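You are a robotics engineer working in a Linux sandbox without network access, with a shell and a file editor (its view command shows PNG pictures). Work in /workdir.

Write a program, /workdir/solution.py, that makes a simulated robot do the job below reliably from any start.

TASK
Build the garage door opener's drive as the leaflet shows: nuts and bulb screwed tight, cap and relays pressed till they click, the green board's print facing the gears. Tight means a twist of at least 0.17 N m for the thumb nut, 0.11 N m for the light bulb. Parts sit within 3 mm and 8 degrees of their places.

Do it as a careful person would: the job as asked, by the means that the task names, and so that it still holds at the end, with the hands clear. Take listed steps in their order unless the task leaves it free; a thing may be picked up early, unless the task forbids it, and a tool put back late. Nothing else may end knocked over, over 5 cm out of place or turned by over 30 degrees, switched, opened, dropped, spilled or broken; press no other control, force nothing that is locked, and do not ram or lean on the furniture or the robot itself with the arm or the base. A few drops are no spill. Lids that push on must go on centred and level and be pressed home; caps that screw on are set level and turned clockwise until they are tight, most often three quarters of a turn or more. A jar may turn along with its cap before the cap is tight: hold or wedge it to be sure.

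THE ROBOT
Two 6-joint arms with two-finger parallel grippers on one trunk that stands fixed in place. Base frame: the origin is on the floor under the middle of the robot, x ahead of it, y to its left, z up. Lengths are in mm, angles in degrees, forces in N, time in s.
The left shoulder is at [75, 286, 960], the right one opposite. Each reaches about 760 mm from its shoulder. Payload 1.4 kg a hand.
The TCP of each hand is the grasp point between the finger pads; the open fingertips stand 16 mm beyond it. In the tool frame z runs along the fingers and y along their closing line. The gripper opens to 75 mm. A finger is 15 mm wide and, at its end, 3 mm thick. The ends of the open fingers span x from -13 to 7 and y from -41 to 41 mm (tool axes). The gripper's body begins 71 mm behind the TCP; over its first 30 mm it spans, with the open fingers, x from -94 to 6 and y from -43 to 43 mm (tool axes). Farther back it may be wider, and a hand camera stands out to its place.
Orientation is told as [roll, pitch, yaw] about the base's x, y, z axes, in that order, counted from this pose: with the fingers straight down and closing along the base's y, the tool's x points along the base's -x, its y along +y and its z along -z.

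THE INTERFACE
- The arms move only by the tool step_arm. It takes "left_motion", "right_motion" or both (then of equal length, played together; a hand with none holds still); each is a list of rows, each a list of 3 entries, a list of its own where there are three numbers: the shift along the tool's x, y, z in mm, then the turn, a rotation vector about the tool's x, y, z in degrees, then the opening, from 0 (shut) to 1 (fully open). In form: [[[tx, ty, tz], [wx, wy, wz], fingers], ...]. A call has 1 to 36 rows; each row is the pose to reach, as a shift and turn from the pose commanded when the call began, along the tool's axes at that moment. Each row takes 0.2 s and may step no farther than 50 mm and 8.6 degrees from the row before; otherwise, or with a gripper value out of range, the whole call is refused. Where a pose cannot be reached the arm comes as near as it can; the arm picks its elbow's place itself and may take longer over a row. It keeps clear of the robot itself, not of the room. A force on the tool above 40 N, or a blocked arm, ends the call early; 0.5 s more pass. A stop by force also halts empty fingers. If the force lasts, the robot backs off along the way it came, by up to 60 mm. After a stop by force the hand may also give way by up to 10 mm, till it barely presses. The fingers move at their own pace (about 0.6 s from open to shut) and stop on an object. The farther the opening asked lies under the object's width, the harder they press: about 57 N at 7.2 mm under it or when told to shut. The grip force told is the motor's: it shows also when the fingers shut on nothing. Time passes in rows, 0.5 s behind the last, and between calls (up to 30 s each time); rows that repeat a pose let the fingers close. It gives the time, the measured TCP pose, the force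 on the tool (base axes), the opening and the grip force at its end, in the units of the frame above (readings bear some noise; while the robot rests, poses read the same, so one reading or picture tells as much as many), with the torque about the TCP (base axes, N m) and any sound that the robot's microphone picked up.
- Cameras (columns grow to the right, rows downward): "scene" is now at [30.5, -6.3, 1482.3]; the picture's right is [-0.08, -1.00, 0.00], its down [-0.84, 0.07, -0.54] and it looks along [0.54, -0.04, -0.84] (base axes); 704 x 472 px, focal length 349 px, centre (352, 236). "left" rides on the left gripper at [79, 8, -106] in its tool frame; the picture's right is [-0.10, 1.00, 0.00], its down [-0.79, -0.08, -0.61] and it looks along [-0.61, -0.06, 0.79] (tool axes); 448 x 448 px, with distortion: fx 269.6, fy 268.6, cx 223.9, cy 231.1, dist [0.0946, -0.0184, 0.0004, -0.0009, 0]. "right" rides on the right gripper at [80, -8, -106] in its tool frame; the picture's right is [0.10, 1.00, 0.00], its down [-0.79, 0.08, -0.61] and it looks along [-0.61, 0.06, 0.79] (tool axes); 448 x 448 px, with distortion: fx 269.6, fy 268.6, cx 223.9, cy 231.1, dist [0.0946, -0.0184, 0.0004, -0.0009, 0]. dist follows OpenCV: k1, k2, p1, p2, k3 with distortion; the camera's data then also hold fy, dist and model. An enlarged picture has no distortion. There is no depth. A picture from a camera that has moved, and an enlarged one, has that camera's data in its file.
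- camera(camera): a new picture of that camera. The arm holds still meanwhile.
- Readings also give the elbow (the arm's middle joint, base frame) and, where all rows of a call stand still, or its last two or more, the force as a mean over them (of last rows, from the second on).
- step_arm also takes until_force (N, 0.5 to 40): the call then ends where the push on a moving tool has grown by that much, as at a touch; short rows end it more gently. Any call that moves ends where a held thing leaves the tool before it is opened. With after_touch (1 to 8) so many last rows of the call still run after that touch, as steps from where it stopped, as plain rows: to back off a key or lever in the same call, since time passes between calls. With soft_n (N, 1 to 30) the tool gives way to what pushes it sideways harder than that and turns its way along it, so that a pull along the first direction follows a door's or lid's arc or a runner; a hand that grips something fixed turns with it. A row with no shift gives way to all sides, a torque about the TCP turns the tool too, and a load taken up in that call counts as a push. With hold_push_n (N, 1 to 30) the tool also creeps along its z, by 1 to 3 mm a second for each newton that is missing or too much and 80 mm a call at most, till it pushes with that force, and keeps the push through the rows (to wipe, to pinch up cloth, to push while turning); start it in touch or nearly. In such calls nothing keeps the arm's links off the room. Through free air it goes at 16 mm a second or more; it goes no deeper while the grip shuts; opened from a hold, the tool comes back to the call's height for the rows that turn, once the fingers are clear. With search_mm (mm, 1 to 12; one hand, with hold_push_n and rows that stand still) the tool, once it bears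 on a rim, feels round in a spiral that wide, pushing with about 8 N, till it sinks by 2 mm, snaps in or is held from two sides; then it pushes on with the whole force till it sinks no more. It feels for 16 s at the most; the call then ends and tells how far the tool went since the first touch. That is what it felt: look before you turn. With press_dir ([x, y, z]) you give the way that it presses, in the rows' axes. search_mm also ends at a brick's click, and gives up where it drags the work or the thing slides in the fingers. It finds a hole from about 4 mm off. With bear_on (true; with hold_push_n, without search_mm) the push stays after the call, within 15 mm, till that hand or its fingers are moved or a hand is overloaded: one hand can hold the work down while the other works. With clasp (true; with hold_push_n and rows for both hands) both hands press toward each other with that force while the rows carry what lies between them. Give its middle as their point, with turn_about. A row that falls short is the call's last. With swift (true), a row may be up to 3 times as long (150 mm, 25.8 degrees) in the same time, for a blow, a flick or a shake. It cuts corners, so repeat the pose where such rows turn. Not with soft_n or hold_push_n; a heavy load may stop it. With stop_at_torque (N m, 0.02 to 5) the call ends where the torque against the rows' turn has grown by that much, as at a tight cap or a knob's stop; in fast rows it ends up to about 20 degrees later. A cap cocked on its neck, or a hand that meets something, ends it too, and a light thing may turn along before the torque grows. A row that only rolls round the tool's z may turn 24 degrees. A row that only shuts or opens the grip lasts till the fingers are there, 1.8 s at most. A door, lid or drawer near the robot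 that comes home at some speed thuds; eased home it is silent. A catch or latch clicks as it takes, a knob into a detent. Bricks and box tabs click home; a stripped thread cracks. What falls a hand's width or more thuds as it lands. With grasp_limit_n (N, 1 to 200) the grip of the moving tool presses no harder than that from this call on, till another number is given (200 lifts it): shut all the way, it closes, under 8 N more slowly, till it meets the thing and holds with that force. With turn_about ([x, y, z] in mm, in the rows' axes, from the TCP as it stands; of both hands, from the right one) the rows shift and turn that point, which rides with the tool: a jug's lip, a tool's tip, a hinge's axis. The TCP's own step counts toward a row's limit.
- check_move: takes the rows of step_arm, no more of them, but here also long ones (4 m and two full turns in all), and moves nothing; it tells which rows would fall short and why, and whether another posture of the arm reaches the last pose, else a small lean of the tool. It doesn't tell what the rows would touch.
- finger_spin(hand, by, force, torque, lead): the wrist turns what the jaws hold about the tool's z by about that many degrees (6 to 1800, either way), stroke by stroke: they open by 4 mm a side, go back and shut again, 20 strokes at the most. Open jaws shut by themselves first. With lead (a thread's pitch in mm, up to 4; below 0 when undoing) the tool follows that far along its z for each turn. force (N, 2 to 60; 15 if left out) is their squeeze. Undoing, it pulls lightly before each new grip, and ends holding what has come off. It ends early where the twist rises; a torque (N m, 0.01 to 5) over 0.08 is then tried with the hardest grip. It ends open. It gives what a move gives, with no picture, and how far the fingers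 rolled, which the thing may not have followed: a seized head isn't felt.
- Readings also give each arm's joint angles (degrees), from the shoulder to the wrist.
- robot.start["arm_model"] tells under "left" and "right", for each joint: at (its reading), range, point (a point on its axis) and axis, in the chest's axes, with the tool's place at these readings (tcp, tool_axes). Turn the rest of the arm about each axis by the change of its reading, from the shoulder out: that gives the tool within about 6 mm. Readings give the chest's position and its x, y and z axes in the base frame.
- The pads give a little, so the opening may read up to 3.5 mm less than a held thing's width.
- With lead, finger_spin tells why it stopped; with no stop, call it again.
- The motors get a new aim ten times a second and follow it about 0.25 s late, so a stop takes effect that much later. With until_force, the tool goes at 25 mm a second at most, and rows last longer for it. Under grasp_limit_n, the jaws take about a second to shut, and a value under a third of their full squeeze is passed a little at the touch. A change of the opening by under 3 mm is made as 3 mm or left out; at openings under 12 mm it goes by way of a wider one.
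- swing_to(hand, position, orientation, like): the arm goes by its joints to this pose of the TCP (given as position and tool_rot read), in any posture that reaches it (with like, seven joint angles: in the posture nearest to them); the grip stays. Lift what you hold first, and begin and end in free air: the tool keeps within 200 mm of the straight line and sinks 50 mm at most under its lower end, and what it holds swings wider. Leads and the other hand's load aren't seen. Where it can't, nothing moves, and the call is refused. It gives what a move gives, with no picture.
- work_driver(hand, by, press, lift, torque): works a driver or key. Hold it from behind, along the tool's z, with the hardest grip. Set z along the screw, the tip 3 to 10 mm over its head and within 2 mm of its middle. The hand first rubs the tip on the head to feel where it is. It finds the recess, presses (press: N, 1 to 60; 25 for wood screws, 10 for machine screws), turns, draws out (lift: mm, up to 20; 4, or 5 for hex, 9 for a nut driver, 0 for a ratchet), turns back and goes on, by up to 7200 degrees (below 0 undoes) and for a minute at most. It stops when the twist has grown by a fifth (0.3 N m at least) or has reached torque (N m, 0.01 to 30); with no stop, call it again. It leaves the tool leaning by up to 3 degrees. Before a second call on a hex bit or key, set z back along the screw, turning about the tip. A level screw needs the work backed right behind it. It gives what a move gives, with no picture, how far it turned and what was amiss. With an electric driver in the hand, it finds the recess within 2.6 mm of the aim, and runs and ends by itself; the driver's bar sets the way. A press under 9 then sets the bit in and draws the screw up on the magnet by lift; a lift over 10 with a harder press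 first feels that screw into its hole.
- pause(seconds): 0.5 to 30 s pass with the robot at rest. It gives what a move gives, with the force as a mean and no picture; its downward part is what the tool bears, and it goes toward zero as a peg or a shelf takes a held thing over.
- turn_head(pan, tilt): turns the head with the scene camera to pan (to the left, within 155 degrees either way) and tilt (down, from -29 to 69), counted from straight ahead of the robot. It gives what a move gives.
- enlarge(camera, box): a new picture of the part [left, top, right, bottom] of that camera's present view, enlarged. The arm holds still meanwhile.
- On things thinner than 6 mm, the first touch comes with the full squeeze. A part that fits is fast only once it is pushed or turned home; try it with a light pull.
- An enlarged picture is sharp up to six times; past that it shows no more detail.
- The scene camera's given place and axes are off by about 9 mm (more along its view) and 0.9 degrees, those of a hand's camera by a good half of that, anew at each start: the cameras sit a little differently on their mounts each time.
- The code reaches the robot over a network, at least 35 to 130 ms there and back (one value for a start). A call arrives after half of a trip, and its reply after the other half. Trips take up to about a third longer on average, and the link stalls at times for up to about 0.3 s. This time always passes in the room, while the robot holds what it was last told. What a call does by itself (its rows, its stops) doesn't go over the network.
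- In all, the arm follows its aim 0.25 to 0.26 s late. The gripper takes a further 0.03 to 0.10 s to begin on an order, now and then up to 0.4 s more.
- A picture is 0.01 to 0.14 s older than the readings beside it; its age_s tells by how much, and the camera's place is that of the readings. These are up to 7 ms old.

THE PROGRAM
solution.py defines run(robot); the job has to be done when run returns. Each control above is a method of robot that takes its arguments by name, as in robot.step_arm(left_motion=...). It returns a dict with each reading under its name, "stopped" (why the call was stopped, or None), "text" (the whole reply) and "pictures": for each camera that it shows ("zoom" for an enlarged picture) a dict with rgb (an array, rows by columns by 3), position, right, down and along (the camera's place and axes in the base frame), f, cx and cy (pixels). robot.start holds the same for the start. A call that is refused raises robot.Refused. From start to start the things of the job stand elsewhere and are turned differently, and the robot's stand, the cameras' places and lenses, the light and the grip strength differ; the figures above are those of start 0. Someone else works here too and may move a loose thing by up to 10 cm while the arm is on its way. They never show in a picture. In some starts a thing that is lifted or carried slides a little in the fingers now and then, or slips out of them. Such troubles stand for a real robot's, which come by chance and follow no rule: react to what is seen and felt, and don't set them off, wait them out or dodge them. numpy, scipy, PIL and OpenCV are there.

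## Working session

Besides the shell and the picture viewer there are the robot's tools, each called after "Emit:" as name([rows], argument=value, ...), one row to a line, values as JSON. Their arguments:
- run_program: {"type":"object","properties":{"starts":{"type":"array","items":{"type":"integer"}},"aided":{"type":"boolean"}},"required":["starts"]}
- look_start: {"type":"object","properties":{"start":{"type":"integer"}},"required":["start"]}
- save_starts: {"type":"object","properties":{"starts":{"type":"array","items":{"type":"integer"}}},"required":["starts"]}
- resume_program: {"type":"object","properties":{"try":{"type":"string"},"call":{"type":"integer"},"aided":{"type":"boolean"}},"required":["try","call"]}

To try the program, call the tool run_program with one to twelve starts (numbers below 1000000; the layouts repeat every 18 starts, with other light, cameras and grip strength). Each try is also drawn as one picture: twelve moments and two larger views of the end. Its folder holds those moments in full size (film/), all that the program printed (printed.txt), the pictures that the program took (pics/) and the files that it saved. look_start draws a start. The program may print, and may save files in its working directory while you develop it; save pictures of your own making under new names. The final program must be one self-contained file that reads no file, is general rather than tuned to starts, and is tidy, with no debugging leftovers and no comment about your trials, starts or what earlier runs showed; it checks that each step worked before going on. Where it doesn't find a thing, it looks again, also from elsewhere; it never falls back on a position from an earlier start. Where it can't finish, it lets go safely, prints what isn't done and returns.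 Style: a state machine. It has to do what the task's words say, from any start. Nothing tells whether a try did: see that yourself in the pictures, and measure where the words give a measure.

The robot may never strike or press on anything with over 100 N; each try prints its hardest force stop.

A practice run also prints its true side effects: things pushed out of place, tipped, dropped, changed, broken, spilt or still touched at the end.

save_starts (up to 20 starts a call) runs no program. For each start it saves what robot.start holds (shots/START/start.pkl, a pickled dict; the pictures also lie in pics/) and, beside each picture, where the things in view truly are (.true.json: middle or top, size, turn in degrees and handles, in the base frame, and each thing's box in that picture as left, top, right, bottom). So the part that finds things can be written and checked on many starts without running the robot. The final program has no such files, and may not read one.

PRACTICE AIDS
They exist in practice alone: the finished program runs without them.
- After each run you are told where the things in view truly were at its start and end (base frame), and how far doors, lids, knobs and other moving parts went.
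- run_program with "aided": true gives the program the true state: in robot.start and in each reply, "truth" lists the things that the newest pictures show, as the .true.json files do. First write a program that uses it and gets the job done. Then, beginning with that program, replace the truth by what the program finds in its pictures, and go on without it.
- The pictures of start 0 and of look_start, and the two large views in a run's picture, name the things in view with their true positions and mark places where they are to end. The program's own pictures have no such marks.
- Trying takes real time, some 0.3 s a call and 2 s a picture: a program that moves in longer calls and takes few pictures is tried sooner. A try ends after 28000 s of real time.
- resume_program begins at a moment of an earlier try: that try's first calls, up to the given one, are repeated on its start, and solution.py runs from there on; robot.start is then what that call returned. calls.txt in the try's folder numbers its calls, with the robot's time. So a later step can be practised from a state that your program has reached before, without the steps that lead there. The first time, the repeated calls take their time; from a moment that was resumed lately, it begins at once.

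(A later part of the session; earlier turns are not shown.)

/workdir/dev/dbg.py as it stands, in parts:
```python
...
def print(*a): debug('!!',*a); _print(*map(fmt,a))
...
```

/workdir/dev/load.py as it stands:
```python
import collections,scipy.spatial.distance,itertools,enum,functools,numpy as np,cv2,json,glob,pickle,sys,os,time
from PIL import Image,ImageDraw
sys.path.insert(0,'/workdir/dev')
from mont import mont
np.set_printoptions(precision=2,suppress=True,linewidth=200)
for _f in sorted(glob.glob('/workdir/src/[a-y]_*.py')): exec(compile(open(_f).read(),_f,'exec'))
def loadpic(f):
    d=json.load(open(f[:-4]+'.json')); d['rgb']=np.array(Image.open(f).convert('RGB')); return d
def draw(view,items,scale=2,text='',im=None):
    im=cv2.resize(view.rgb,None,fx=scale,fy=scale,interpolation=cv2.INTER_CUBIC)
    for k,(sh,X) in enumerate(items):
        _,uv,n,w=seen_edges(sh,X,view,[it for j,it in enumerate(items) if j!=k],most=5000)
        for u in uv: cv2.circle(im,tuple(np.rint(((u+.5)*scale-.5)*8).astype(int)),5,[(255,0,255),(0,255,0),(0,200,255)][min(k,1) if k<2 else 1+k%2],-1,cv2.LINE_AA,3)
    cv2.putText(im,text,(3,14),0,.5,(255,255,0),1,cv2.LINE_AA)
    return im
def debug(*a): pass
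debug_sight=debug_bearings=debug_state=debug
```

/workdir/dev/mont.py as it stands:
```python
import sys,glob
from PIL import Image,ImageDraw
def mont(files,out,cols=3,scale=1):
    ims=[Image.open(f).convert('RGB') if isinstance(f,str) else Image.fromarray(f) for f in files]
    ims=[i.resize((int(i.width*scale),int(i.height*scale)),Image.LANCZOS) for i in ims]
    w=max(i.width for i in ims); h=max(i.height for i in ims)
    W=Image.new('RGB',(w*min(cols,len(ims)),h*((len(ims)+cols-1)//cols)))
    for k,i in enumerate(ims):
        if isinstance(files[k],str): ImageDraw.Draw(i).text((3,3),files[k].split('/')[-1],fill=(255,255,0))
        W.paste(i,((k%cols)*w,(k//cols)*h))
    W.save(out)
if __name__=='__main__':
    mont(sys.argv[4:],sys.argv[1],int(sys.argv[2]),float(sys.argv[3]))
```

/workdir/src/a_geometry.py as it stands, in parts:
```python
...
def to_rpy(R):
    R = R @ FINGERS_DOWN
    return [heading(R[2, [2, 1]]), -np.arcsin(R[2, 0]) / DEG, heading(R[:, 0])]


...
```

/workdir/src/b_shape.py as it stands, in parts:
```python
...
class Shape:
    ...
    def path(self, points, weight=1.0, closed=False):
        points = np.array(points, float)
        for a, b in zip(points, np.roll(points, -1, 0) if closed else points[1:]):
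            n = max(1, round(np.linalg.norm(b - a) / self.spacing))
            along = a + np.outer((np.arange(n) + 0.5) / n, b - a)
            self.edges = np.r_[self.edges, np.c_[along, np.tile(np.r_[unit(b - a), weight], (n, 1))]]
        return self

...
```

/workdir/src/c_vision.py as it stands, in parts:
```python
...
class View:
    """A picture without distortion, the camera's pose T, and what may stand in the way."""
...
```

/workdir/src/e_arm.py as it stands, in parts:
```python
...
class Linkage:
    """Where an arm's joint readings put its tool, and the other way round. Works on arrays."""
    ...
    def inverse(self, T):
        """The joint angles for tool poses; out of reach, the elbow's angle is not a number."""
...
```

Emit:
run_program(starts=[9,10,11,12,13,14,15,16,17])

```text
start 9: the program ran to its end; ended at 212 s after 123 calls; force stops 0; side effects: none; picture: runs/011_start9/film.png
truly, at the start (base frame, mm): opener chassis middle [465.0, 167.0, 788.0], turned -4.0 degrees; flanged bushing middle [385.0, 331.0, 760.0], turned -97.0 degrees; flanged bushing middle [414.0, 420.0, 760.0], turned 30.0 degrees; drive shaft middle [570.0, 486.0, 804.0], turned -89.0 degrees; drive gear middle [514.0, 321.0, 766.0], turned 73.0 degrees; limit gear middle [602.0, 554.0, 751.0], turned -8.0 degrees; long spacer middle [571.0, 414.0, 787.0], turned -89.0 degrees; long spacer middle [573.0, 342.0, 787.0], turned -89.0 degrees; bearing plate middle [486.0, 452.0, 763.0], turned -89.0 degrees; chain sprocket middle [465.0, -274.0, 760.0], turned 47.0 degrees; start capacitor middle [598.0, -95.0, 786.0], turned -133.0 degrees; logic board middle [569.0, -167.0, 780.0], turned -86.0 degrees; thumb nut middle [428.0, -184.0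, 759.0], turned -63.0 degrees; thumb nut middle [354.0, -107.0, 750.0], turned -150.0 degrees; shaft cap middle [523.0, -104.0, 759.0], turned -3.0 degrees; motor relay middle [411.0, -103.0, 762.0], turned 9.0 degrees
truly, at the end (base frame, mm): opener chassis middle [465.0, 167.0, 788.0], turned -4.0 degrees; flanged bushing middle [385.0, 331.0, 760.0], turned -97.0 degrees; flanged bushing middle [414.0, 420.0, 760.0], turned 30.0 degrees; drive shaft middle [570.0, 486.0, 804.0], turned -89.0 degrees; drive gear middle [514.0, 321.0, 766.0], turned 73.0 degrees; limit gear middle [602.0, 554.0, 751.0], turned -8.0 degrees; long spacer middle [571.0, 414.0, 787.0], turned -89.0 degrees; long spacer middle [573.0, 342.0, 787.0], turned -89.0 degrees; bearing plate middle [486.0, 452.0, 763.0], turned -89.0 degrees; chain sprocket middle [465.0, -274.0, 760.0], turned 47.0 degrees; start capacitor middle [598.0, -95.0, 786.0], turned -133.0 degrees; logic board middle [569.0, -167.0, 780.0], turned -86.0 degrees; thumb nut middle [428.0, -184.0, 759.0], turned -63.0 degrees; thumb nut middle [354.0, -107.0, 750.0], turned -150.0 degrees; shaft cap middle [523.0, -104.0, 759.0], turned -3.0 degrees; motor relay middle [411.0, -103.0, 762.0], turned 9.0 degrees

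start 10: the program ran to its end; ended at 197 s after 120 calls; force stops 0; side effects: none; picture: runs/011_start10/film.png
truly, at the start (base frame, mm): opener chassis middle [505.0, 16.0, 788.0], turned -100.0 degrees; flanged bushing middle [370.0, 328.0, 748.0], turned 135.0 degrees; flanged bushing middle [498.0, 440.0, 748.0], turned -91.0 degrees; drive shaft middle [614.0, 387.0, 804.0], turned -90.0 degrees; drive gear middle [530.0, 249.0, 766.0], turned -90.0 degrees; limit gear middle [418.0, 416.0, 763.0], turned 114.0 degrees; long spacer middle [614.0, 243.0, 787.0], turned -90.0 degrees; bearing plate middle [530.0, 355.0, 763.0], turned -90.0 degrees; chain sprocket middle [454.0, -362.0, 760.0], turned -91.0 degrees; start capacitor middle [701.0, -207.0, 757.0], turned 90.0 degrees; logic board middle [610.0, -255.0, 780.0], turned -90.0 degrees; thumb nut middle [459.0, -217.0, 759.0], turned -85.0 degrees; thumb nut middle [577.0, -309.0, 759.0], turned -76.0 degrees; shaft cap middle [526.0, -375.0, 752.0], turned 1.0 degrees; motor relay middle [517.0, -191.0, 762.0], turned -113.0 degrees; motor relay middle [537.0, -244.0, 762.0], turned -113.0 degrees
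truly, at the end (base frame, mm): opener chassis middle [505.0, 16.0, 788.0], turned -100.0 degrees; flanged bushing middle [370.0, 328.0, 748.0], turned 135.0 degrees; flanged bushing middle [498.0, 440.0, 748.0], turned -91.0 degrees; drive shaft middle [614.0, 387.0, 804.0], turned -90.0 degrees; drive gear middle [530.0, 249.0, 766.0], turned -90.0 degrees; limit gear middle [418.0, 416.0, 763.0], turned 114.0 degrees; long spacer middle [614.0, 315.0, 787.0], turned -90.0 degrees; long spacer middle [614.0, 243.0, 787.0], turned -90.0 degrees; bearing plate middle [530.0, 355.0, 763.0], turned -90.0 degrees; chain sprocket middle [454.0, -362.0, 760.0], turned -91.0 degrees; start capacitor middle [701.0, -207.0, 757.0], turned 90.0 degrees; logic board middle [610.0, -255.0, 780.0], turned -90.0 degrees; thumb nut middle [459.0, -217.0, 759.0], turned -85.0 degrees; thumb nut middle [577.0, -309.0, 759.0], turned -76.0 degrees; shaft cap middle [474.0, -427.0, 747.0], turned -68.0 degrees; motor relay middle [517.0, -191.0, 762.0], turned -114.0 degrees

start 11: the program ran to its end; ended at 225 s after 127 calls; force stops 0; side effects: none; picture: runs/011_start11/film.png
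truly, at the start (base frame, mm): opener chassis middle [538.0, -21.0, 788.0], turned -91.0 degrees; flanged bushing middle [462.0, 202.0, 760.0], turned -34.0 degrees; flanged bushing middle [423.0, 330.0, 760.0], turned 46.0 degrees; drive shaft middle [614.0, 337.0, 804.0], turned -90.0 degrees; drive gear middle [530.0, 199.0, 766.0], turned -90.0 degrees; limit gear middle [564.0, 403.0, 751.0], turned -139.0 degrees; long spacer middle [614.0, 265.0, 787.0], turned -90.0 degrees; long spacer middle [614.0, 193.0, 787.0], turned -90.0 degrees; bearing plate middle [530.0, 305.0, 763.0], turned -90.0 degrees; chain sprocket middle [444.0, -405.0, 760.0], turned 115.0 degrees; start capacitor middle [675.0, -187.0, 775.0], turned 66.0 degrees; logic board middle [614.0, -296.0, 780.0], turned -89.0 degrees; thumb nut middle [421.0, -271.0, 759.0], turned 155.0 degrees; thumb nut middle [501.0, -364.0, 759.0], turned 140.0 degrees; shaft cap middle [540.0, -159.0, 747.0], turned 37.0 degrees; motor relay middle [440.0, -317.0, 762.0], turned -120.0 degrees
truly, at the end (base frame, mm): opener chassis middle [538.0, -21.0, 788.0], turned -91.0 degrees; flanged bushing middle [462.0, 202.0, 760.0], turned -34.0 degrees; flanged bushing middle [423.0, 330.0, 760.0], turned 46.0 degrees; drive shaft middle [614.0, 337.0, 804.0], turned -90.0 degrees; drive gear middle [530.0, 199.0, 766.0], turned -90.0 degrees; limit gear middle [564.0, 403.0, 751.0], turned -139.0 degrees; long spacer middle [614.0, 265.0, 787.0], turned -90.0 degrees; long spacer middle [614.0, 193.0, 787.0], turned -90.0 degrees; bearing plate middle [530.0, 305.0, 763.0], turned -90.0 degrees; chain sprocket middle [444.0, -405.0, 760.0], turned 115.0 degrees; start capacitor middle [675.0,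 -187.0, 775.0], turned 66.0 degrees; logic board middle [614.0, -296.0, 780.0], turned -89.0 degrees; thumb nut middle [421.0, -271.0, 759.0], turned 155.0 degrees; thumb nut middle [553.0, -348.0, 759.0], turned 151.0 degrees; shaft cap middle [540.0, -159.0, 747.0], turned 37.0 degrees; motor relay middle [440.0, -317.0, 762.0], turned -114.0 degrees

start 12: the program crashed; ended at 100 s after 52 calls; force stops 0; side effects: none; picture: runs/011_start12/film.png
truly, at the start (base frame, mm): opener chassis middle [508.0, -90.0, 788.0], turned -85.0 degrees; flanged bushing middle [554.0, 131.0, 760.0], turned -86.0 degrees; flanged bushing middle [467.0, 240.0, 760.0], turned -108.0 degrees; drive shaft middle [614.0, 287.0, 804.0], turned -90.0 degrees; drive gear middle [398.0, 279.0, 763.0], turned -85.0 degrees; limit gear middle [524.0, 364.0, 751.0], turned -156.0 degrees; long spacer middle [614.0, 215.0, 787.0], turned -90.0 degrees; long spacer middle [614.0, 143.0, 787.0], turned -90.0 degrees; bearing plate middle [530.0, 255.0, 763.0], turned -90.0 degrees; chain sprocket middle [439.0, -450.0, 760.0], turned 175.0 degrees; start capacitor middle [695.0, -376.0, 775.0], turned -62.0 degrees; logic board middle [610.0, -355.0, 780.0], turned -90.0 degrees; thumb nut middle [548.0, -453.0, 759.0], turned -135.0 degrees; thumb nut middle [561.0, -404.0, 759.0], turned 134.0 degrees; shaft cap middle [451.0, -273.0, 759.0], turned -139.0 degrees; motor relay middle [452.0, -318.0, 762.0], turned -94.0 degrees
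truly, at the end (base frame, mm): opener chassis middle [508.0, -90.0, 788.0], turned -85.0 degrees; flanged bushing middle [554.0, 131.0, 760.0], turned -86.0 degrees; flanged bushing middle [467.0, 240.0, 760.0], turned -108.0 degrees; drive shaft middle [614.0, 287.0, 804.0], turned -90.0 degrees; drive gear middle [398.0, 279.0, 763.0], turned -85.0 degrees; limit gear middle [524.0, 364.0, 751.0], turned -156.0 degrees; long spacer middle [614.0, 215.0, 787.0], turned -90.0 degrees; long spacer middle [614.0, 143.0, 787.0], turned -90.0 degrees; bearing plate middle [530.0, 255.0, 763.0], turned -90.0 degrees; chain sprocket middle [439.0, -450.0, 760.0], turned 175.0 degrees; start capacitor middle [695.0, -376.0, 775.0], turned -62.0 degrees; logic board middle [610.0, -355.0, 780.0], turned -90.0 degrees; thumb nut middle [548.0, -453.0, 759.0], turned -135.0 degrees; thumb nut middle [561.0, -404.0, 759.0], turned 134.0 degrees; shaft cap middle [451.0, -273.0, 759.0], turned -139.0 degrees; motor relay middle [452.0, -318.0, 762.0], turned -94.0 degrees
Traceback (most recent call last):
  File "solution.py", line 14, in run
    job.calibrate()
    ~~~~~~~~~~~~~^^
  File "/workdir/src/j_job.py", line 75, in calibrate
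    raise Trouble(f'the {hand.side} camera finds neither its fingers nor the chassis')
prog.Trouble: the right camera finds neither its fingers nor the chassis

start 13: the program ran to its end; ended at 215 s after 117 calls; force stops 0; side effects: none; picture: runs/011_start13/film.png
truly, at the start (base frame, mm): opener chassis middle [514.0, 71.0, 788.0], turned -86.0 degrees; flanged bushing middle [367.0, 268.0, 748.0], turned -167.0 degrees; flanged bushing middle [438.0, 466.0, 760.0], turned 124.0 degrees; drive shaft middle [614.0, 437.0, 804.0], turned -90.0 degrees; drive gear middle [397.0, 389.0, 762.0], turned 17.0 degrees; limit gear middle [577.0, 503.0, 751.0], turned 9.0 degrees; long spacer middle [614.0, 293.0, 787.0], turned -90.0 degrees; bearing plate middle [530.0, 405.0, 763.0], turned -90.0 degrees; chain sprocket middle [441.0, -219.0, 760.0], turned 0.0 degrees; start capacitor middle [705.0, -171.0, 757.0], turned -90.0 degrees; logic board middle [610.0, -205.0, 780.0], turned -90.0 degrees; thumb nut middle [461.0, -327.0, 752.0], turned 0.0 degrees; thumb nut middle [401.0, -90.0, 750.0], turned 170.0 degrees; shaft cap middle [520.0, -161.0, 759.0], turned 112.0 degrees; motor relay middle [439.0, -176.0, 762.0], turned -118.0 degrees; motor relay middle [489.0, -247.0, 762.0], turned -118.0 degrees
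truly, at the end (base frame, mm): opener chassis middle [514.0, 71.0, 788.0], turned -86.0 degrees; flanged bushing middle [367.0, 268.0, 748.0], turned -167.0 degrees; flanged bushing middle [438.0, 466.0, 760.0], turned 124.0 degrees; drive shaft middle [614.0, 437.0, 804.0], turned -90.0 degrees; drive gear middle [397.0, 389.0, 762.0], turned 17.0 degrees; limit gear middle [577.0, 503.0, 751.0], turned 9.0 degrees; long spacer middle [614.0, 365.0, 787.0], turned -90.0 degrees; long spacer middle [614.0, 293.0, 787.0], turned -90.0 degrees; bearing plate middle [530.0, 405.0, 763.0], turned -90.0 degrees; chain sprocket middle [441.0, -219.0, 760.0], turned 0.0 degrees; start capacitor middle [705.0, -171.0, 757.0], turned -90.0 degrees; logic board middle [610.0, -205.0, 780.0], turned -90.0 degrees; thumb nut middle [461.0, -327.0, 752.0], turned 0.0 degrees; thumb nut middle [401.0, -90.0, 750.0], turned 170.0 degrees; shaft cap middle [520.0, -161.0, 759.0], turned 112.0 degrees; motor relay middle [439.0, -176.0, 762.0], turned -118.0 degrees

start 14: the program ran to its end; ended at 200 s after 115 calls; force stops 0; side effects: none; picture: runs/011_start14/film.png
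truly, at the start (base frame, mm): opener chassis middle [525.0, 59.0, 788.0], turned -87.0 degrees; flanged bushing middle [414.0, 295.0, 760.0], turned 131.0 degrees; flanged bushing middle [427.0, 409.0, 760.0], turned 168.0 degrees; drive shaft middle [614.0, 436.0, 804.0], turned -92.0 degrees; drive gear middle [502.0, 299.0, 766.0], turned 73.0 degrees; limit gear middle [470.0, 501.0, 751.0], turned 129.0 degrees; long spacer middle [611.0, 364.0, 787.0], turned -92.0 degrees; long spacer middle [609.0, 292.0, 787.0], turned -92.0 degrees; bearing plate middle [529.0, 406.0, 763.0], turned -92.0 degrees; chain sprocket middle [417.0, -262.0, 760.0], turned 93.0 degrees; start capacitor middle [700.0, -215.0, 758.0], turned 88.0 degrees; logic board middle [610.0, -205.0, 780.0], turned -90.0 degrees; thumb nut middle [533.0, -293.0, 759.0], turned -151.0 degrees; thumb nut middle [458.0, -326.0, 750.0], turned 165.0 degrees; shaft cap middle [500.0, -102.0, 759.0], turned 19.0 degrees; motor relay middle [565.0, -187.0, 762.0], turned -97.0 degrees
truly, at the end (base frame, mm): opener chassis middle [525.0, 59.0, 788.0], turned -87.0 degrees; flanged bushing middle [414.0, 295.0, 760.0], turned 131.0 degrees; flanged bushing middle [427.0, 409.0, 760.0], turned 168.0 degrees; drive shaft middle [614.0, 436.0, 804.0], turned -92.0 degrees; drive gear middle [502.0, 299.0, 766.0], turned 73.0 degrees; limit gear middle [470.0, 501.0, 751.0], turned 129.0 degrees; long spacer middle [611.0, 364.0, 787.0], turned -92.0 degrees; long spacer middle [609.0, 292.0, 787.0], turned -92.0 degrees; bearing plate middle [529.0, 406.0, 763.0], turned -92.0 degrees; chain sprocket middle [417.0, -262.0, 760.0], turned 93.0 degrees; start capacitor middle [700.0, -215.0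, 758.0], turned 88.0 degrees; logic board middle [610.0, -205.0, 780.0], turned -90.0 degrees; thumb nut middle [533.0, -293.0, 759.0], turned -151.0 degrees; thumb nut middle [458.0, -326.0, 750.0], turned 165.0 degrees; shaft cap middle [500.0, -102.0, 759.0], turned 19.0 degrees; motor relay middle [565.0, -187.0, 762.0], turned -97.0 degrees

start 15: the program ran to its end; ended at 231 s after 122 calls; force stops 0; side effects: none; picture: runs/011_start15/film.png
truly, at the start (base frame, mm): opener chassis middle [533.0, -45.0, 788.0], turned -90.0 degrees; flanged bushing middle [425.0, 109.0, 748.0], turned -62.0 degrees; flanged bushing middle [504.0, 410.0, 748.0], turned 168.0 degrees; drive shaft middle [614.0, 337.0, 804.0], turned -90.0 degrees; drive gear middle [530.0, 199.0, 766.0], turned -90.0 degrees; limit gear middle [479.0, 351.0, 763.0], turned 34.0 degrees; long spacer middle [614.0, 265.0, 787.0], turned -90.0 degrees; long spacer middle [614.0, 193.0, 787.0], turned -90.0 degrees; bearing plate middle [530.0, 305.0, 763.0], turned -90.0 degrees; chain sprocket middle [405.0, -241.0, 758.0], turned -26.0 degrees; start capacitor middle [640.0, -229.0, 786.0], turned 176.0 degrees; logic board middle [610.0, -305.0, 780.0], turned -90.0 degrees; thumb nut middle [395.0, -321.0, 752.0], turned 93.0 degrees; thumb nut middle [468.0, -326.0, 759.0], turned 89.0 degrees; shaft cap middle [448.0, -398.0, 759.0], turned 95.0 degrees; motor relay middle [470.0, -227.0, 762.0], turned 65.0 degrees
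truly, at the end (base frame, mm): opener chassis middle [533.0, -45.0, 788.0], turned -90.0 degrees; flanged bushing middle [425.0, 109.0, 748.0], turned -62.0 degrees; flanged bushing middle [504.0, 410.0, 748.0], turned 168.0 degrees; drive shaft middle [614.0, 337.0, 804.0], turned -90.0 degrees; drive gear middle [530.0, 199.0, 766.0], turned -90.0 degrees; limit gear middle [479.0, 351.0, 763.0], turned 34.0 degrees; long spacer middle [614.0, 265.0, 787.0], turned -90.0 degrees; long spacer middle [614.0, 193.0, 787.0], turned -90.0 degrees; bearing plate middle [530.0, 305.0, 763.0], turned -90.0 degrees; chain sprocket middle [405.0, -241.0, 758.0], turned -26.0 degrees; start capacitor middle [640.0, -229.0, 786.0], turned 176.0 degrees; logic board middle [610.0, -305.0, 780.0], turned -90.0 degrees; thumb nut middle [395.0, -321.0, 752.0], turned 93.0 degrees; thumb nut middle [468.0, -326.0, 759.0], turned 89.0 degrees; shaft cap middle [448.0, -398.0, 759.0], turned 95.0 degrees; motor relay middle [470.0, -227.0, 762.0], turned 65.0 degrees

start 16: the program ran to its end; ended at 237 s after 127 calls; force stops 0; side effects: none; picture: runs/011_start16/film.png
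truly, at the start (base frame, mm): opener chassis middle [503.0, -22.0, 788.0], turned -121.0 degrees; flanged bushing middle [374.0, 195.0, 760.0], turned 5.0 degrees; flanged bushing middle [513.0, 413.0, 748.0], turned -3.0 degrees; drive shaft middle [564.0, 337.0, 804.0], turned -90.0 degrees; drive gear middle [448.0, 191.0, 766.0], turned 97.0 degrees; limit gear middle [418.0, 384.0, 759.0], turned -153.0 degrees; long spacer middle [564.0, 193.0, 787.0], turned -90.0 degrees; bearing plate middle [480.0, 305.0, 763.0], turned -90.0 degrees; chain sprocket middle [419.0, -400.0, 760.0], turned 30.0 degrees; start capacitor middle [620.0, -332.0, 775.0], turned -4.0 degrees; logic board middle [560.0, -305.0, 780.0], turned -90.0 degrees; thumb nut middle [401.0, -273.0, 759.0], turned 176.0 degrees; thumb nut middle [414.0, -323.0, 759.0], turned -141.0 degrees; shaft cap middle [519.0, -201.0, 759.0], turned 100.0 degrees; motor relay middle [484.0, -357.0, 762.0], turned -102.0 degrees; motor relay middle [521.0, -300.0, 762.0], turned -102.0 degrees
truly, at the end (base frame, mm): opener chassis middle [503.0, -22.0, 788.0], turned -121.0 degrees; flanged bushing middle [374.0, 195.0, 760.0], turned 5.0 degrees; flanged bushing middle [513.0, 413.0, 748.0], turned -3.0 degrees; drive shaft middle [564.0, 337.0, 804.0], turned -90.0 degrees; drive gear middle [448.0, 191.0, 766.0], turned 97.0 degrees; limit gear middle [418.0, 384.0, 759.0], turned -153.0 degrees; long spacer middle [564.0, 265.0, 787.0], turned -90.0 degrees; long spacer middle [564.0, 193.0, 787.0], turned -90.0 degrees; bearing plate middle [480.0, 305.0, 763.0], turned -90.0 degrees; chain sprocket middle [419.0, -400.0, 760.0], turned 30.0 degrees; start capacitor middle [620.0, -332.0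, 775.0], turned -4.0 degrees; logic board middle [560.0, -305.0, 780.0], turned -90.0 degrees; thumb nut middle [401.0, -273.0, 759.0], turned 176.0 degrees; thumb nut middle [478.0, -282.0, 759.0], turned -142.0 degrees; shaft cap middle [519.0, -201.0, 759.0], turned 100.0 degrees; motor relay middle [484.0, -357.0, 762.0], turned -87.0 degrees

start 17: the program crashed; ended at 193 s after 111 calls; force stops 0; side effects: none; picture: runs/011_start17/film.png
truly, at the start (base frame, mm): opener chassis middle [498.0, 41.0, 788.0], turned -98.0 degrees; flanged bushing middle [400.0, 235.0, 760.0], turned -87.0 degrees; flanged bushing middle [521.0, 459.0, 748.0], turned -1.0 degrees; drive shaft middle [562.0, 386.0, 804.0], turned -87.0 degrees; drive gear middle [484.0, 244.0, 766.0], turned -87.0 degrees; limit gear middle [414.0, 380.0, 763.0], turned -162.0 degrees; long spacer middle [565.0, 314.0, 787.0], turned -87.0 degrees; long spacer middle [568.0, 242.0, 787.0], turned -87.0 degrees; bearing plate middle [479.0, 350.0, 763.0], turned -87.0 degrees; chain sprocket middle [369.0, -297.0, 758.0], turned -14.0 degrees; start capacitor middle [676.0, -236.0, 757.0], turned -90.0 degrees; logic board middle [573.0, -264.0, 780.0], turned -89.0 degrees; thumb nut middle [375.0, -166.0, 759.0], turned -84.0 degrees; thumb nut middle [461.0, -288.0, 759.0], turned 144.0 degrees; shaft cap middle [337.0, -225.0, 747.0], turned -81.0 degrees; motor relay middle [456.0, -125.0, 753.0], turned 100.0 degrees
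truly, at the end (base frame, mm): opener chassis middle [498.0, 41.0, 788.0], turned -98.0 degrees; flanged bushing middle [400.0, 235.0, 760.0], turned -87.0 degrees; flanged bushing middle [521.0, 459.0, 748.0], turned -1.0 degrees; drive shaft middle [562.0, 386.0, 804.0], turned -87.0 degrees; drive gear middle [484.0, 244.0, 766.0], turned -87.0 degrees; limit gear middle [414.0, 380.0, 763.0], turned -162.0 degrees; long spacer middle [565.0, 314.0, 787.0], turned -87.0 degrees; long spacer middle [568.0, 242.0, 787.0], turned -87.0 degrees; bearing plate middle [479.0, 350.0, 763.0], turned -87.0 degrees; start capacitor middle [676.0, -236.0, 757.0], turned -90.0 degrees; logic board middle [560.0, -275.0, 780.0], turned -81.0 degrees; thumb nut middle [297.0, -202.0, 747.0], turned -102.0 degrees; shaft cap middle [337.0, -225.0, 747.0], turned -81.0 degrees; motor relay middle [523.0, -379.0, 762.0], turned -96.0 degrees; light bulb middle [646.0, -302.0, 758.0], turned 32.0 degrees; parts board middle [481.0, -288.0, 758.0], turned -81.0 degrees
Traceback (most recent call last):
  File "solution.py", line 27, in run
    job.travel(hand,T); done=True
    ~~~~~~~~~~^^^^^^^^
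  File "/workdir/src/j_job.py", line 38, in travel
    hand.follow(route(self.world, hand, T, other))
    ~~~~~~~~~~~^^^^^^^^^^^^^^^^^^^^^^^^^^^^^^^^^^^
  File "/workdir/src/g_hand.py", line 86, in follow
    self.play(self.trail(self.paced(path, pace)))
    ~~~~~~~~~^^^^^^^^^^^^^^^^^^^^^^^^^^^^^^^^^^^^
  File "/workdir/src/g_hand.py", line 57, in play
    self.note(self.robot.step_arm(**{self.side + '_motion': rows}, **options))
              ~~~~~~~~~~~~~~~~~~~^^^^^^^^^^^^^^^^^^^^^^^^^^^^^^^^^^^^^^^^^^^^
  File "/workdir/dev/dbg.py", line 29, in g
    s.n+=1; r=f(**a)
              ~^^^^^
Refused: row 1 steps farther than a row can; nothing moved
```

```bash
cd /workdir; tail -n 22 runs/011_start17/log.txt | cut -c1-200; tail -n 5 runs/011_start17/calls.txt | cut -c1-300; echo; cat runs/011_start12/log.txt | cut -c1-150; grep -h fingers runs/011_start*/log.txt; grep -h '!!    ' runs/011_start*/log.txt; ls runs/011_start12/pics | tail -8
```

```text
   #18 sight l 0.65 190 [-3.0 4.6 -0.4] turn 1.40
   #19 sight l 0.84 166 [-2.7 2.9 -3.1] turn 0.70
   #20 sight l 0.85 157 [-0.3 2.2 -2.3] turn 1.40
   #21 sight l 0.57 197 [-8.6 -1.1 -1.6] turn 2.30
   #22 sight l 0.61 199 [-7.7 1.5 2.6] turn 6.30
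   #23 sight l 0.84 165 [-1.3 2.9 -3.8] turn 0.60
   #24 sight l 0.83 165 [-0.0 1.4 -2.0] turn 1.00
   #25 sight r 0.66 91 [-2.0 0.9 -3.5] turn 3.20
   #26 sight r 0.61 91 [-0.52 -0.73 -0.96] turn 2.30
   #27 sight r 0.55 185 [-3.7 -2.8 -1.5] turn 1.20
   #28 sight r 0.58 185 [-1.5 -2.8 -1.0] turn 2.50
   #29 sight r 0.47 125 [-4.3 2.0 -3.3] turn 2.10
   #30 sight r 0.55 144 [2.0 0.5 -0.8] turn 0.90
   #31 sight r 0.51 131 [-2.2 1.7 -7.5] turn 0.30
   #32 sight r 0.65 187 [-2.0 -0.2 -0.7] turn 2.00
   #33 sight r 0.13 55 [-0.9 -21.3 2.4] turn 2.60
   #34 sight r 0.16 82 [3.7 -21.3 -21.8] turn 7.10
   #35 sight r 0.00 0 [0.00 0.00 0.00] turn 0.00
   TEXT the right forearm leant on something, up to 15 N
   #36 sight r 0.00 0 [0.00 0.00 0.00] turn 0.00
   #37 sight r 0.00 0 [0.00 0.00 0.00] turn 0.00
   #38 sight r 0.00 0 [0.00 0.00 0.00] turn 0.00
106 190.0 s step_arm
107 190.1 s enlarge
108 191.9 s step_arm
109 192.7 s step_arm
110 192.7 s enlarge

       capacitor [0.56 0.42 0.83 0.39 0.39 0.38 0.43 0.83 0.28 0.39]
   left fingers 0.82 [4.8 0.7 -3.2 0.5 0.4 -0.5]
   #1 bearings l 0.73 995 [-4.7 -10.3 -10.5 -0.1 -1.2 -1.3]
   #2 bearings l 0.71 1024 [-0.4 0.9 -1.3 -0.3 0.3 -0.2]
   #3 bearings l 0.73 974 [-1.7 -1.8 1.2 -0.0 0.0 -0.2]
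   #4 bearings l 0.70 614 [2.2 0.1 -3.2 0.4 -0.1 -0.7]
   right fingers 0.92 [0.9 1.7 7.3 -0.0 0.1 -0.0]
   #5 bearings r 0.44 967 [-4.8 -10.5 -10.5 -0.7 0.4 2.3]
   #6 bearings r 0.37 1006 [-6.6 -4.5 -12.7 -0.5 -1.1 2.1]
   #7 bearings r 0.40 979 [-5.9 -7.7 -7.5 -2.5 2.0 1.6]
   #8 bearings r 0.28 863 [-9.4 -14.1 -18.3 -0.3 -1.9 2.0]
   left fingers 0.86 [-2.3 -4.7 -1.3 0.7 0.2 0.4]
   right fingers 0.90 [2.0 4.1 -7.8 0.2 0.5 -0.1]
   left fingers 0.89 [0.1 3.1 -0.6 -0.2 0.0 0.2]
   right fingers 0.93 [-5.9 1.3 5.2 -0.1 0.3 -0.2]
   left fingers 0.82 [4.8 0.7 -3.2 0.5 0.4 -0.5]
   right fingers 0.92 [0.9 1.7 7.3 -0.0 0.1 -0.0]
   left fingers 0.88 [0.3 4.9 -1.2 -0.3 0.1 0.3]
   right fingers 0.93 [-3.0 2.3 3.2 -0.1 -0.3 -0.1]
   left fingers 0.86 [1.4 3.9 -3.6 -0.4 0.2 -0.0]
   right fingers 0.92 [-3.3 3.8 -1.1 0.3 0.7 0.0]
   left fingers 0.88 [-0.6 -1.6 -2.5 0.2 0.0 0.2]
   right fingers 0.90 [1.4 -1.3 -6.7 -0.2 0.5 -0.1]
   left fingers 0.88 [0.3 2.7 0.7 -0.1 -0.3 0.3]
   right fingers 0.90 [3.2 -2.4 -4.5 -0.3 0.3 0.3]
   left fingers 0.87 [-5.6 -8.5 5.0 0.3 -0.1 -0.3]
   right fingers 0.92 [0.4 5.7 5.3 0.0 0.4 -0.4]
   left fingers 0.90 [-3.9 -0.8 -1.0 -0.1 -0.2 0.1]
   right fingers 0.92 [-4.0 1.9 7.1 0.3 0.1 -0.4]
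053_zoom.json
053_zoom.png
056_zoom.json
056_zoom.png
058_zoom.json
058_zoom.png
061_zoom.json
061_zoom.png
```

View /workdir/runs/011_start17/film.png

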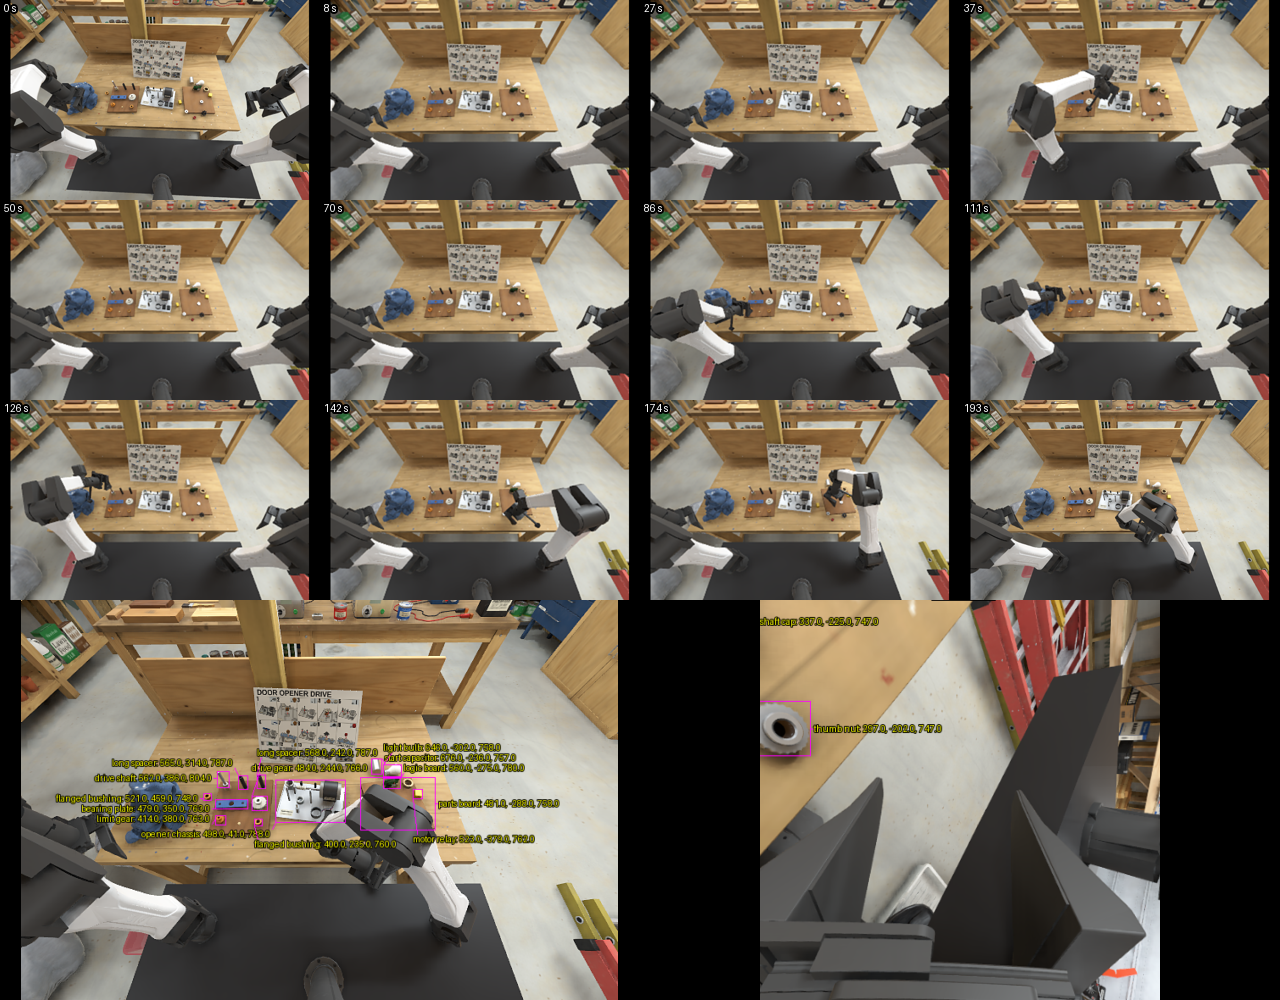

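```bash
cd /workdir/dev; cat > /tmp/a.py <<'E'
from load import *
st=pickle.load(open('/workdir/shots/17/start.pkl','rb')); L=Linkage(st,'right')
print(L.limits)
for n in range(29,37):
    d=pickle.load(open(f'/workdir/runs/011_start17/dbg/{n:03d}.pkl','rb')); print(n,d['tag'],d['pic'],d['X0'][:3,3],d['tool'][:3,3],np.array(to_rpy(d['tool'][:3,:3])),L.inverse(d['tool']))
E
cp /tmp/a.py a_.py; python a_.py; sed -n 92,108p ../runs/011_start17/calls.txt; python mont.py /tmp/m.png 4 0.8 ../runs/011_start12/dbg/00{5,6,7,8}.jpg ../runs/011_start17/dbg/0{31,32,33,34}.jpg
```

```text
[[-173.  -88.    2.  -88.    2. -118.]
 [ 148.  118.  175.   88.  178.  118.]]
29 thumb nut 0.47 90 [ 388.9  -177.27  735.56] [ 359.11 -193.16  779.79] [ 9.1   5.49 65.55] [-23.33  39.92 100.52  49.72  93.08  42.05]
30 thumb nut 0.55 92 [ 388.9  -177.27  735.56] [ 344.73 -171.49  780.84] [ -9.8  -33.9   12.83] [-32.6   15.25 144.45  -9.03  69.75 -17.42]
31 relay 0.51 94 [ 454.73 -137.92  738.12] [ 429.81 -132.12  770.24] [ 8.91  4.86 66.72] [-26.83  58.46  67.41  63.57  93.74  39.81]
32 relay 0.65 96 [ 454.73 -137.92  738.12] [ 410.56 -115.16  761.46] [-10.74 -33.14  14.33] [-34.65  32.28 122.37  -2.74  68.83 -18.16]
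33 thumb nut 0.13 98 [ 474.97 -299.19  735.37] [ 466.7  -283.91  768.16] [ 3.26  7.49 45.51] [-6.94 57.3  70.4  60.2  87.9  38.21]
34 thumb nut 0.16 100 [ 474.97 -299.19  735.37] [ 473.01 -253.79  760.84] [ 7.95 20.34 58.65] [-13.73  76.57  39.07  84.55  81.65  42.  ]
35 relay 0.00 102 [ 552.59 -379.55  745.14] [ 456.27 -261.07  761.25] [18.9  31.98 94.26] [-20.29  73.92  52.5   82.85  66.92  62.4 ]
36 relay 0.00 105 [ 552.59 -379.55  745.14] [ 427.6  -219.38  763.37] [-20.32  -9.67  43.02] [-21.53  34.71 115.12  13.67  74.6   21.99]
92 162.4 s enlarge
93 166.1 s step_arm
94 166.1 s enlarge
95 170.6 s step_arm
96 170.7 s enlarge
97 173.8 s step_arm
98 173.8 s enlarge
99 175.1 s step_arm
100 175.2 s enlarge
101 176.8 s step_arm
102 177.1 s enlarge
103 181.5 s step_arm
104 185.9 s step_arm
105 186.0 s enlarge
106 190.0 s step_arm
107 190.1 s enlarge
108 191.9 s step_arm
```

View /tmp/m.png

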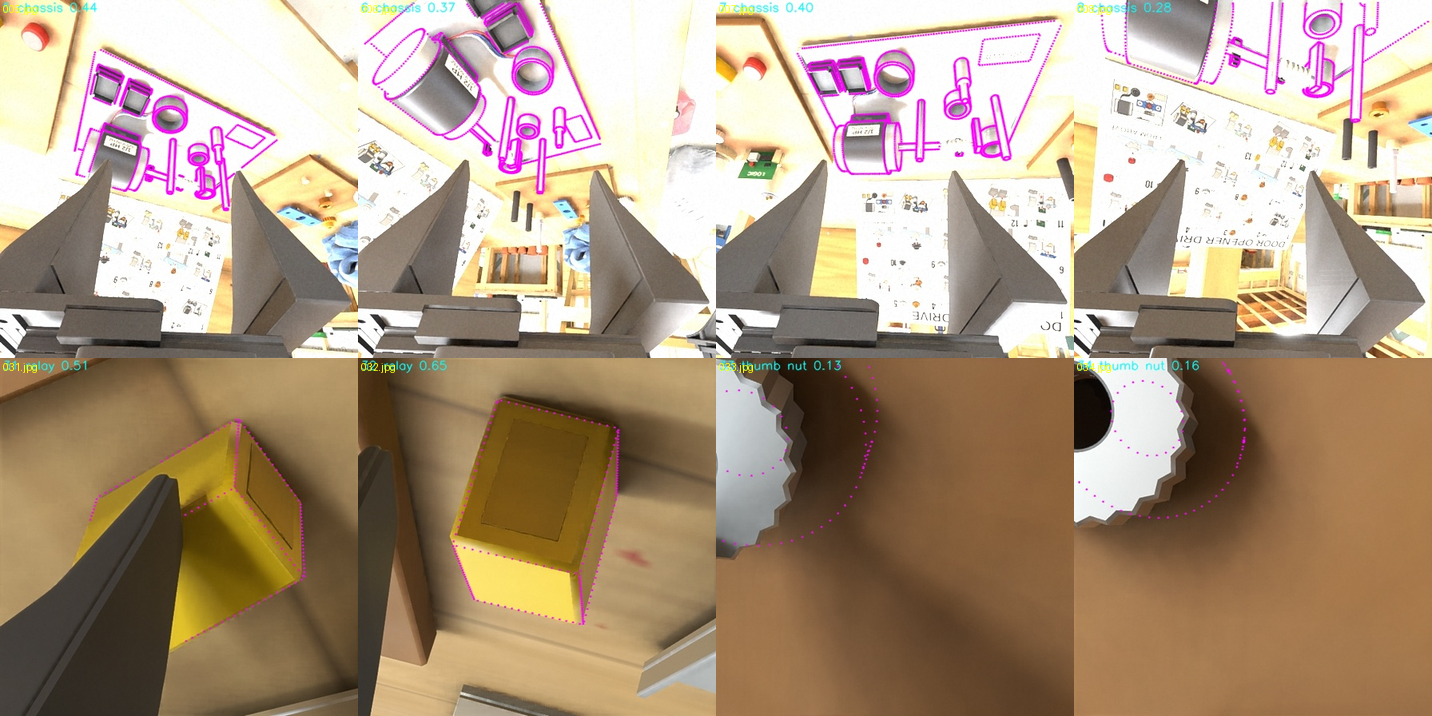

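```bash
cd /workdir/dev; sed -i 's/range(29,37)/[5,6,7,8,25,26,27,28,29,30]/; s/d\[.X0.\]\[:3,3\],//' a_.py; python a_.py; sed -n 1,14p ../runs/011_start17/log.txt; sed -n 78,93p ../runs/011_start17/calls.txt;  cat > a_.py <<'E'
from load import *
for s in range(9,18):
  o=[]
  for f in sorted(glob.glob(f'/workdir/runs/011_start{s}/dbg/*.pkl'))[8:]:
    d=pickle.load(open(f,'rb')); r=np.array(to_rpy(d['tool'][:3,:3])); o.append(f'{r[0]:.0f}')
  print(s,' '.join(o))
E
python a_.py
```

```text
[[-173.  -88.    2.  -88.    2. -118.]
 [ 148.  118.  175.   88.  178.  118.]]
5 chassis 0.75 40 [404.7 -45.5 913.7] [  0.5 -19.7  36.1] [-36.24  27.    86.01  47.29  90.45  -0.13]
6 chassis 0.71 42 [457.47 -42.34 912.96] [  0.19 -24.4   71.14] [-30.64  36.34  72.01  52.74 105.71  37.91]
7 chassis 0.81 44 [424.88   0.43 913.19] [ -0.1  -24.57   1.21] [-41.79  35.87  72.75  52.3   74.23 -37.94]
8 chassis 0.79 46 [494.83  18.35 914.68] [ -0.29 -44.57  36.4 ] [-36.27  31.69  87.71  16.02  89.8    0.09]
25 cap 0.66 82 [ 331.53 -252.    762.93] [ 0.03 -9.75 42.65] [-11.61  22.31 132.76  16.58  95.04  30.67]
26 cap 0.61 84 [ 327.36 -233.39  802.99] [-13.12 -34.51   7.41] [-25.02   3.47 152.    -5.14  67.46 -15.66]
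27 sprocket 0.55 86 [ 379.93 -312.49  794.93] [ 3.06  7.9  43.82] [ -4.12  36.91 101.81  49.32  87.33  39.3 ]
28 sprocket 0.58 88 [ 375.37 -288.33  793.93] [-16.83 -37.49  -3.92] [-13.96  13.47 145.35 -10.32  62.98 -15.88]
29 thumb nut 0.47 90 [ 359.11 -193.16  779.79] [ 9.1   5.49 65.55] [-23.33  39.92 100.52  49.72  93.08  42.05]
30 thumb nut 0.55 92 [ 344.73 -171.49  780.84] [ -9.8  -33.9   12.83] [-32.6   15.25 144.45  -9.03  69.75 -17.42]
   left fingers 0.87 [-5.6 -8.5 5.0 0.3 -0.1 -0.3]
   #1 bearings l 0.78 998 [13.2 -9.9 -14.5 -0.0 -0.5 0.8]
   #2 bearings l 0.78 1022 [-0.48 0.23 -0.53 -0.04 0.19 -0.14]
   #3 bearings l 0.77 1013 [-1.1 -1.7 0.8 -0.2 0.0 -0.2]
   #4 bearings l 0.75 345 [0.5 1.2 -1.6 0.4 0.1 -0.6]
   right fingers 0.92 [0.4 5.7 5.3 0.0 0.4 -0.4]
   #5 bearings r 0.75 992 [12.0 -8.5 -15.8 0.9 -1.1 0.3]
   #6 bearings r 0.71 961 [-3.6 1.8 1.1 -0.3 -0.4 -0.1]
   #7 bearings r 0.81 998 [-0.2 1.4 -1.0 -0.0 0.2 0.1]
   #8 bearings r 0.79 808 [-1.6 1.5 -1.2 -0.2 0.2 0.6]
   #9 sight l 0.60 181 [-2.9 1.4 -0.8] turn 2.20
   #10 sight l 0.70 192 [-1.8 1.5 0.5] turn 1.00
   #11 sight l 0.55 168 [-4.8 3.8 -0.0] turn 1.80
   #12 sight l 0.70 173 [-4.5 3.4 1.1] turn 1.10
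78 133.9 s step_arm
79 134.0 s enlarge
80 138.3 s step_arm
81 142.3 s step_arm
82 142.3 s enlarge
83 144.8 s step_arm
84 144.9 s enlarge
85 147.9 s step_arm
86 148.0 s enlarge
87 153.0 s step_arm
88 153.0 s enlarge
89 157.4 s step_arm
90 157.4 s enlarge
91 162.3 s step_arm
92 162.4 s enlarge
93 166.1 s step_arm
9 -0 0 0 -1 0 0 -0 0 -0 -0 -0 0 0 -0 -0 0 0 -0 -0 -0 -0 -0 -0 -0 0 -0 -0 -0 0 0 -0 -0 -0 0
10 0 1 0 -0 -0 0 -0 -0 0 0 -0 0 -0 0 -0 -0 0 -0 -0 0 0 -0 -0 0 0 -0 0 -0 -0 -0 0 0
11 0 -0 -0 0 0 -0 -0 -0 -0 -0 -0 -0 -0 1 0 -0 -0 -0 -0 -0 -0 -0 -0 -0 -0 -0 -0 0 0 0 -0 -0 -0 0
12 
13 0 -0 0 -0 -0 -0 -0 0 -0 0 -0 -0 0 0 0 -0 -0 -0 0 -0 0 -0 0 -0 -0 0 -0 0 -0 -0 -0 0 -0
14 0 -0 0 -0 -0 0 0 -0 0 -0 -0 -0 0 0 0 -0 -0 -0 -0 -0 -0 0 -0 0 -0 0 -0 -0 -0 -0 0 0 0
15 -0 -0 0 -0 0 -0 -0 -0 -0 -0 -0 0 -0 -0 -0 1 -0 0 0 1 0 -0 -0 -0 -0 0 0 -0 -0 -0 -1 0 0 0
16 0 -0 -0 -0 -0 -0 -0 -0 -0 0 -0 0 0 0 -0 0 0 -0 -0 -1 -0 -0 0 0 0 0 -0 0 -0 -0 -0 -0 -0 -0
17 0 -0 -0 -0 -0 -0 -0 -0 -0 -0 -0 0 -0 -0 -0 -0 0 -13 3 -17 9 -10 9 -11 3 8 19 -20 32 53
```

```bash
cd /workdir/dev; cat > a_.py <<'E'
from load import *
def obs_of(run):
    out=[]
    for f in sorted(glob.glob(f'/workdir/runs/{run}/dbg/*.pkl')):
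        d=pickle.load(open(f,'rb'))
        if 'kind' in d: d['f']=f; out.append(d)
    return out
import re
def view_of(d):
    r=os.path.dirname(os.path.dirname(d['f'])); P=sorted(glob.glob(r+'/pics/*_zoom.png'))
    return P
print([os.path.basename(p)[:3] for p in view_of(obs_of('011_start9')[0])]); print([d['pic'] for d in obs_of('011_start9')])
E
python a_.py; head -3 ../runs/011_start9/calls.txt; grep -n enlarge ../runs/011_start9/calls.txt | tail -3
```

```text
['005', '006', '007', '008', '009', '010', '011', '012', '013', '014', '015', '016', '017', '019', '020', '021', '022', '023', '025', '026', '027', '028', '030', '031', '033', '034', '035', '037', '039', '042', '044', '047', '050', '053', '055', '058', '060', '064', '067', '069', '072', '074', '077', '079', '082', '084', '087', '089', '092', '094', '097', '099', '102', '106', '108', '110', '113', '115', '117', '120', '122', '124', '127', '129', '131', '134', '136', '138', '141', '143', '145']
[55, 57, 59, 61, 63, 65, 67, 69, 71, 73, 75, 77, 79, 81, 83, 85, 88, 90, 92, 94, 96, 98, 100, 102, 104, 106, 108, 110, 112, 114, 116, 118, 120, 122]
1 1.0 s swing_to
2 2.1 s swing_to
3 3.2 s turn_head
118:118 200.8 s enlarge
120:120 203.5 s enlarge
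122:122 206.6 s enlarge
```

```bash
cd /workdir/dev; cat > obs.py <<'E'
from load import *
def records(run,pred=lambda d:'kind' in d):
    r=f'/workdir/runs/{run}'; calls=[int(l.split()[0]) for l in open(r+'/calls.txt') if 'enlarge' in l]; P=sorted(glob.glob(r+'/pics/*_zoom.png'),key=lambda p:int(os.path.basename(p).split('_')[0]))
    pic=dict(zip(calls[::-1],P[::-1])); out=[]
    for f in sorted(glob.glob(r+'/dbg/*.pkl')):
        d=pickle.load(open(f,'rb'))
        if pred(d): d['f']=f; d['n']=int(os.path.basename(f)[:-4]); d['png']=pic.get(d['pic']); d['run']=run; out.append(d)
    return out
def view_of(d):
    if 'jpg' in d: p=dict(d['cam'],rgb=cv2.imdecode(d['jpg'],1))
    else: p=loadpic(d['png'])
    v=View(p,steady=d.get('steady',False)); v.T=d['T']; return v
KIND={k.name:k for k in KINDS}
E
cat > a_.py <<'E'
from obs import *
R=[d for s in (9,10,11,13,14,15,16) for d in records(f'011_start{s}')]
pickle.dump(R,open('/tmp/R011.pkl','wb'))
ims=[]
for k in sys.argv[1:]:
    L=[d for d in R if d['kind']==k][1::2]; L=L[::max(1,len(L)//5)][:5]
    for d in L: ims.append(draw(view_of(d),[(KIND[k].shape,d['X'])],1,f"{d['run'][-2:]} {d['n']} {d['score']:.2f}"))
mont(ims,'/tmp/m.png',5,.8)
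E
python a_.py bushing shaft cap "thumb nut"
```

```text
(no output)
```

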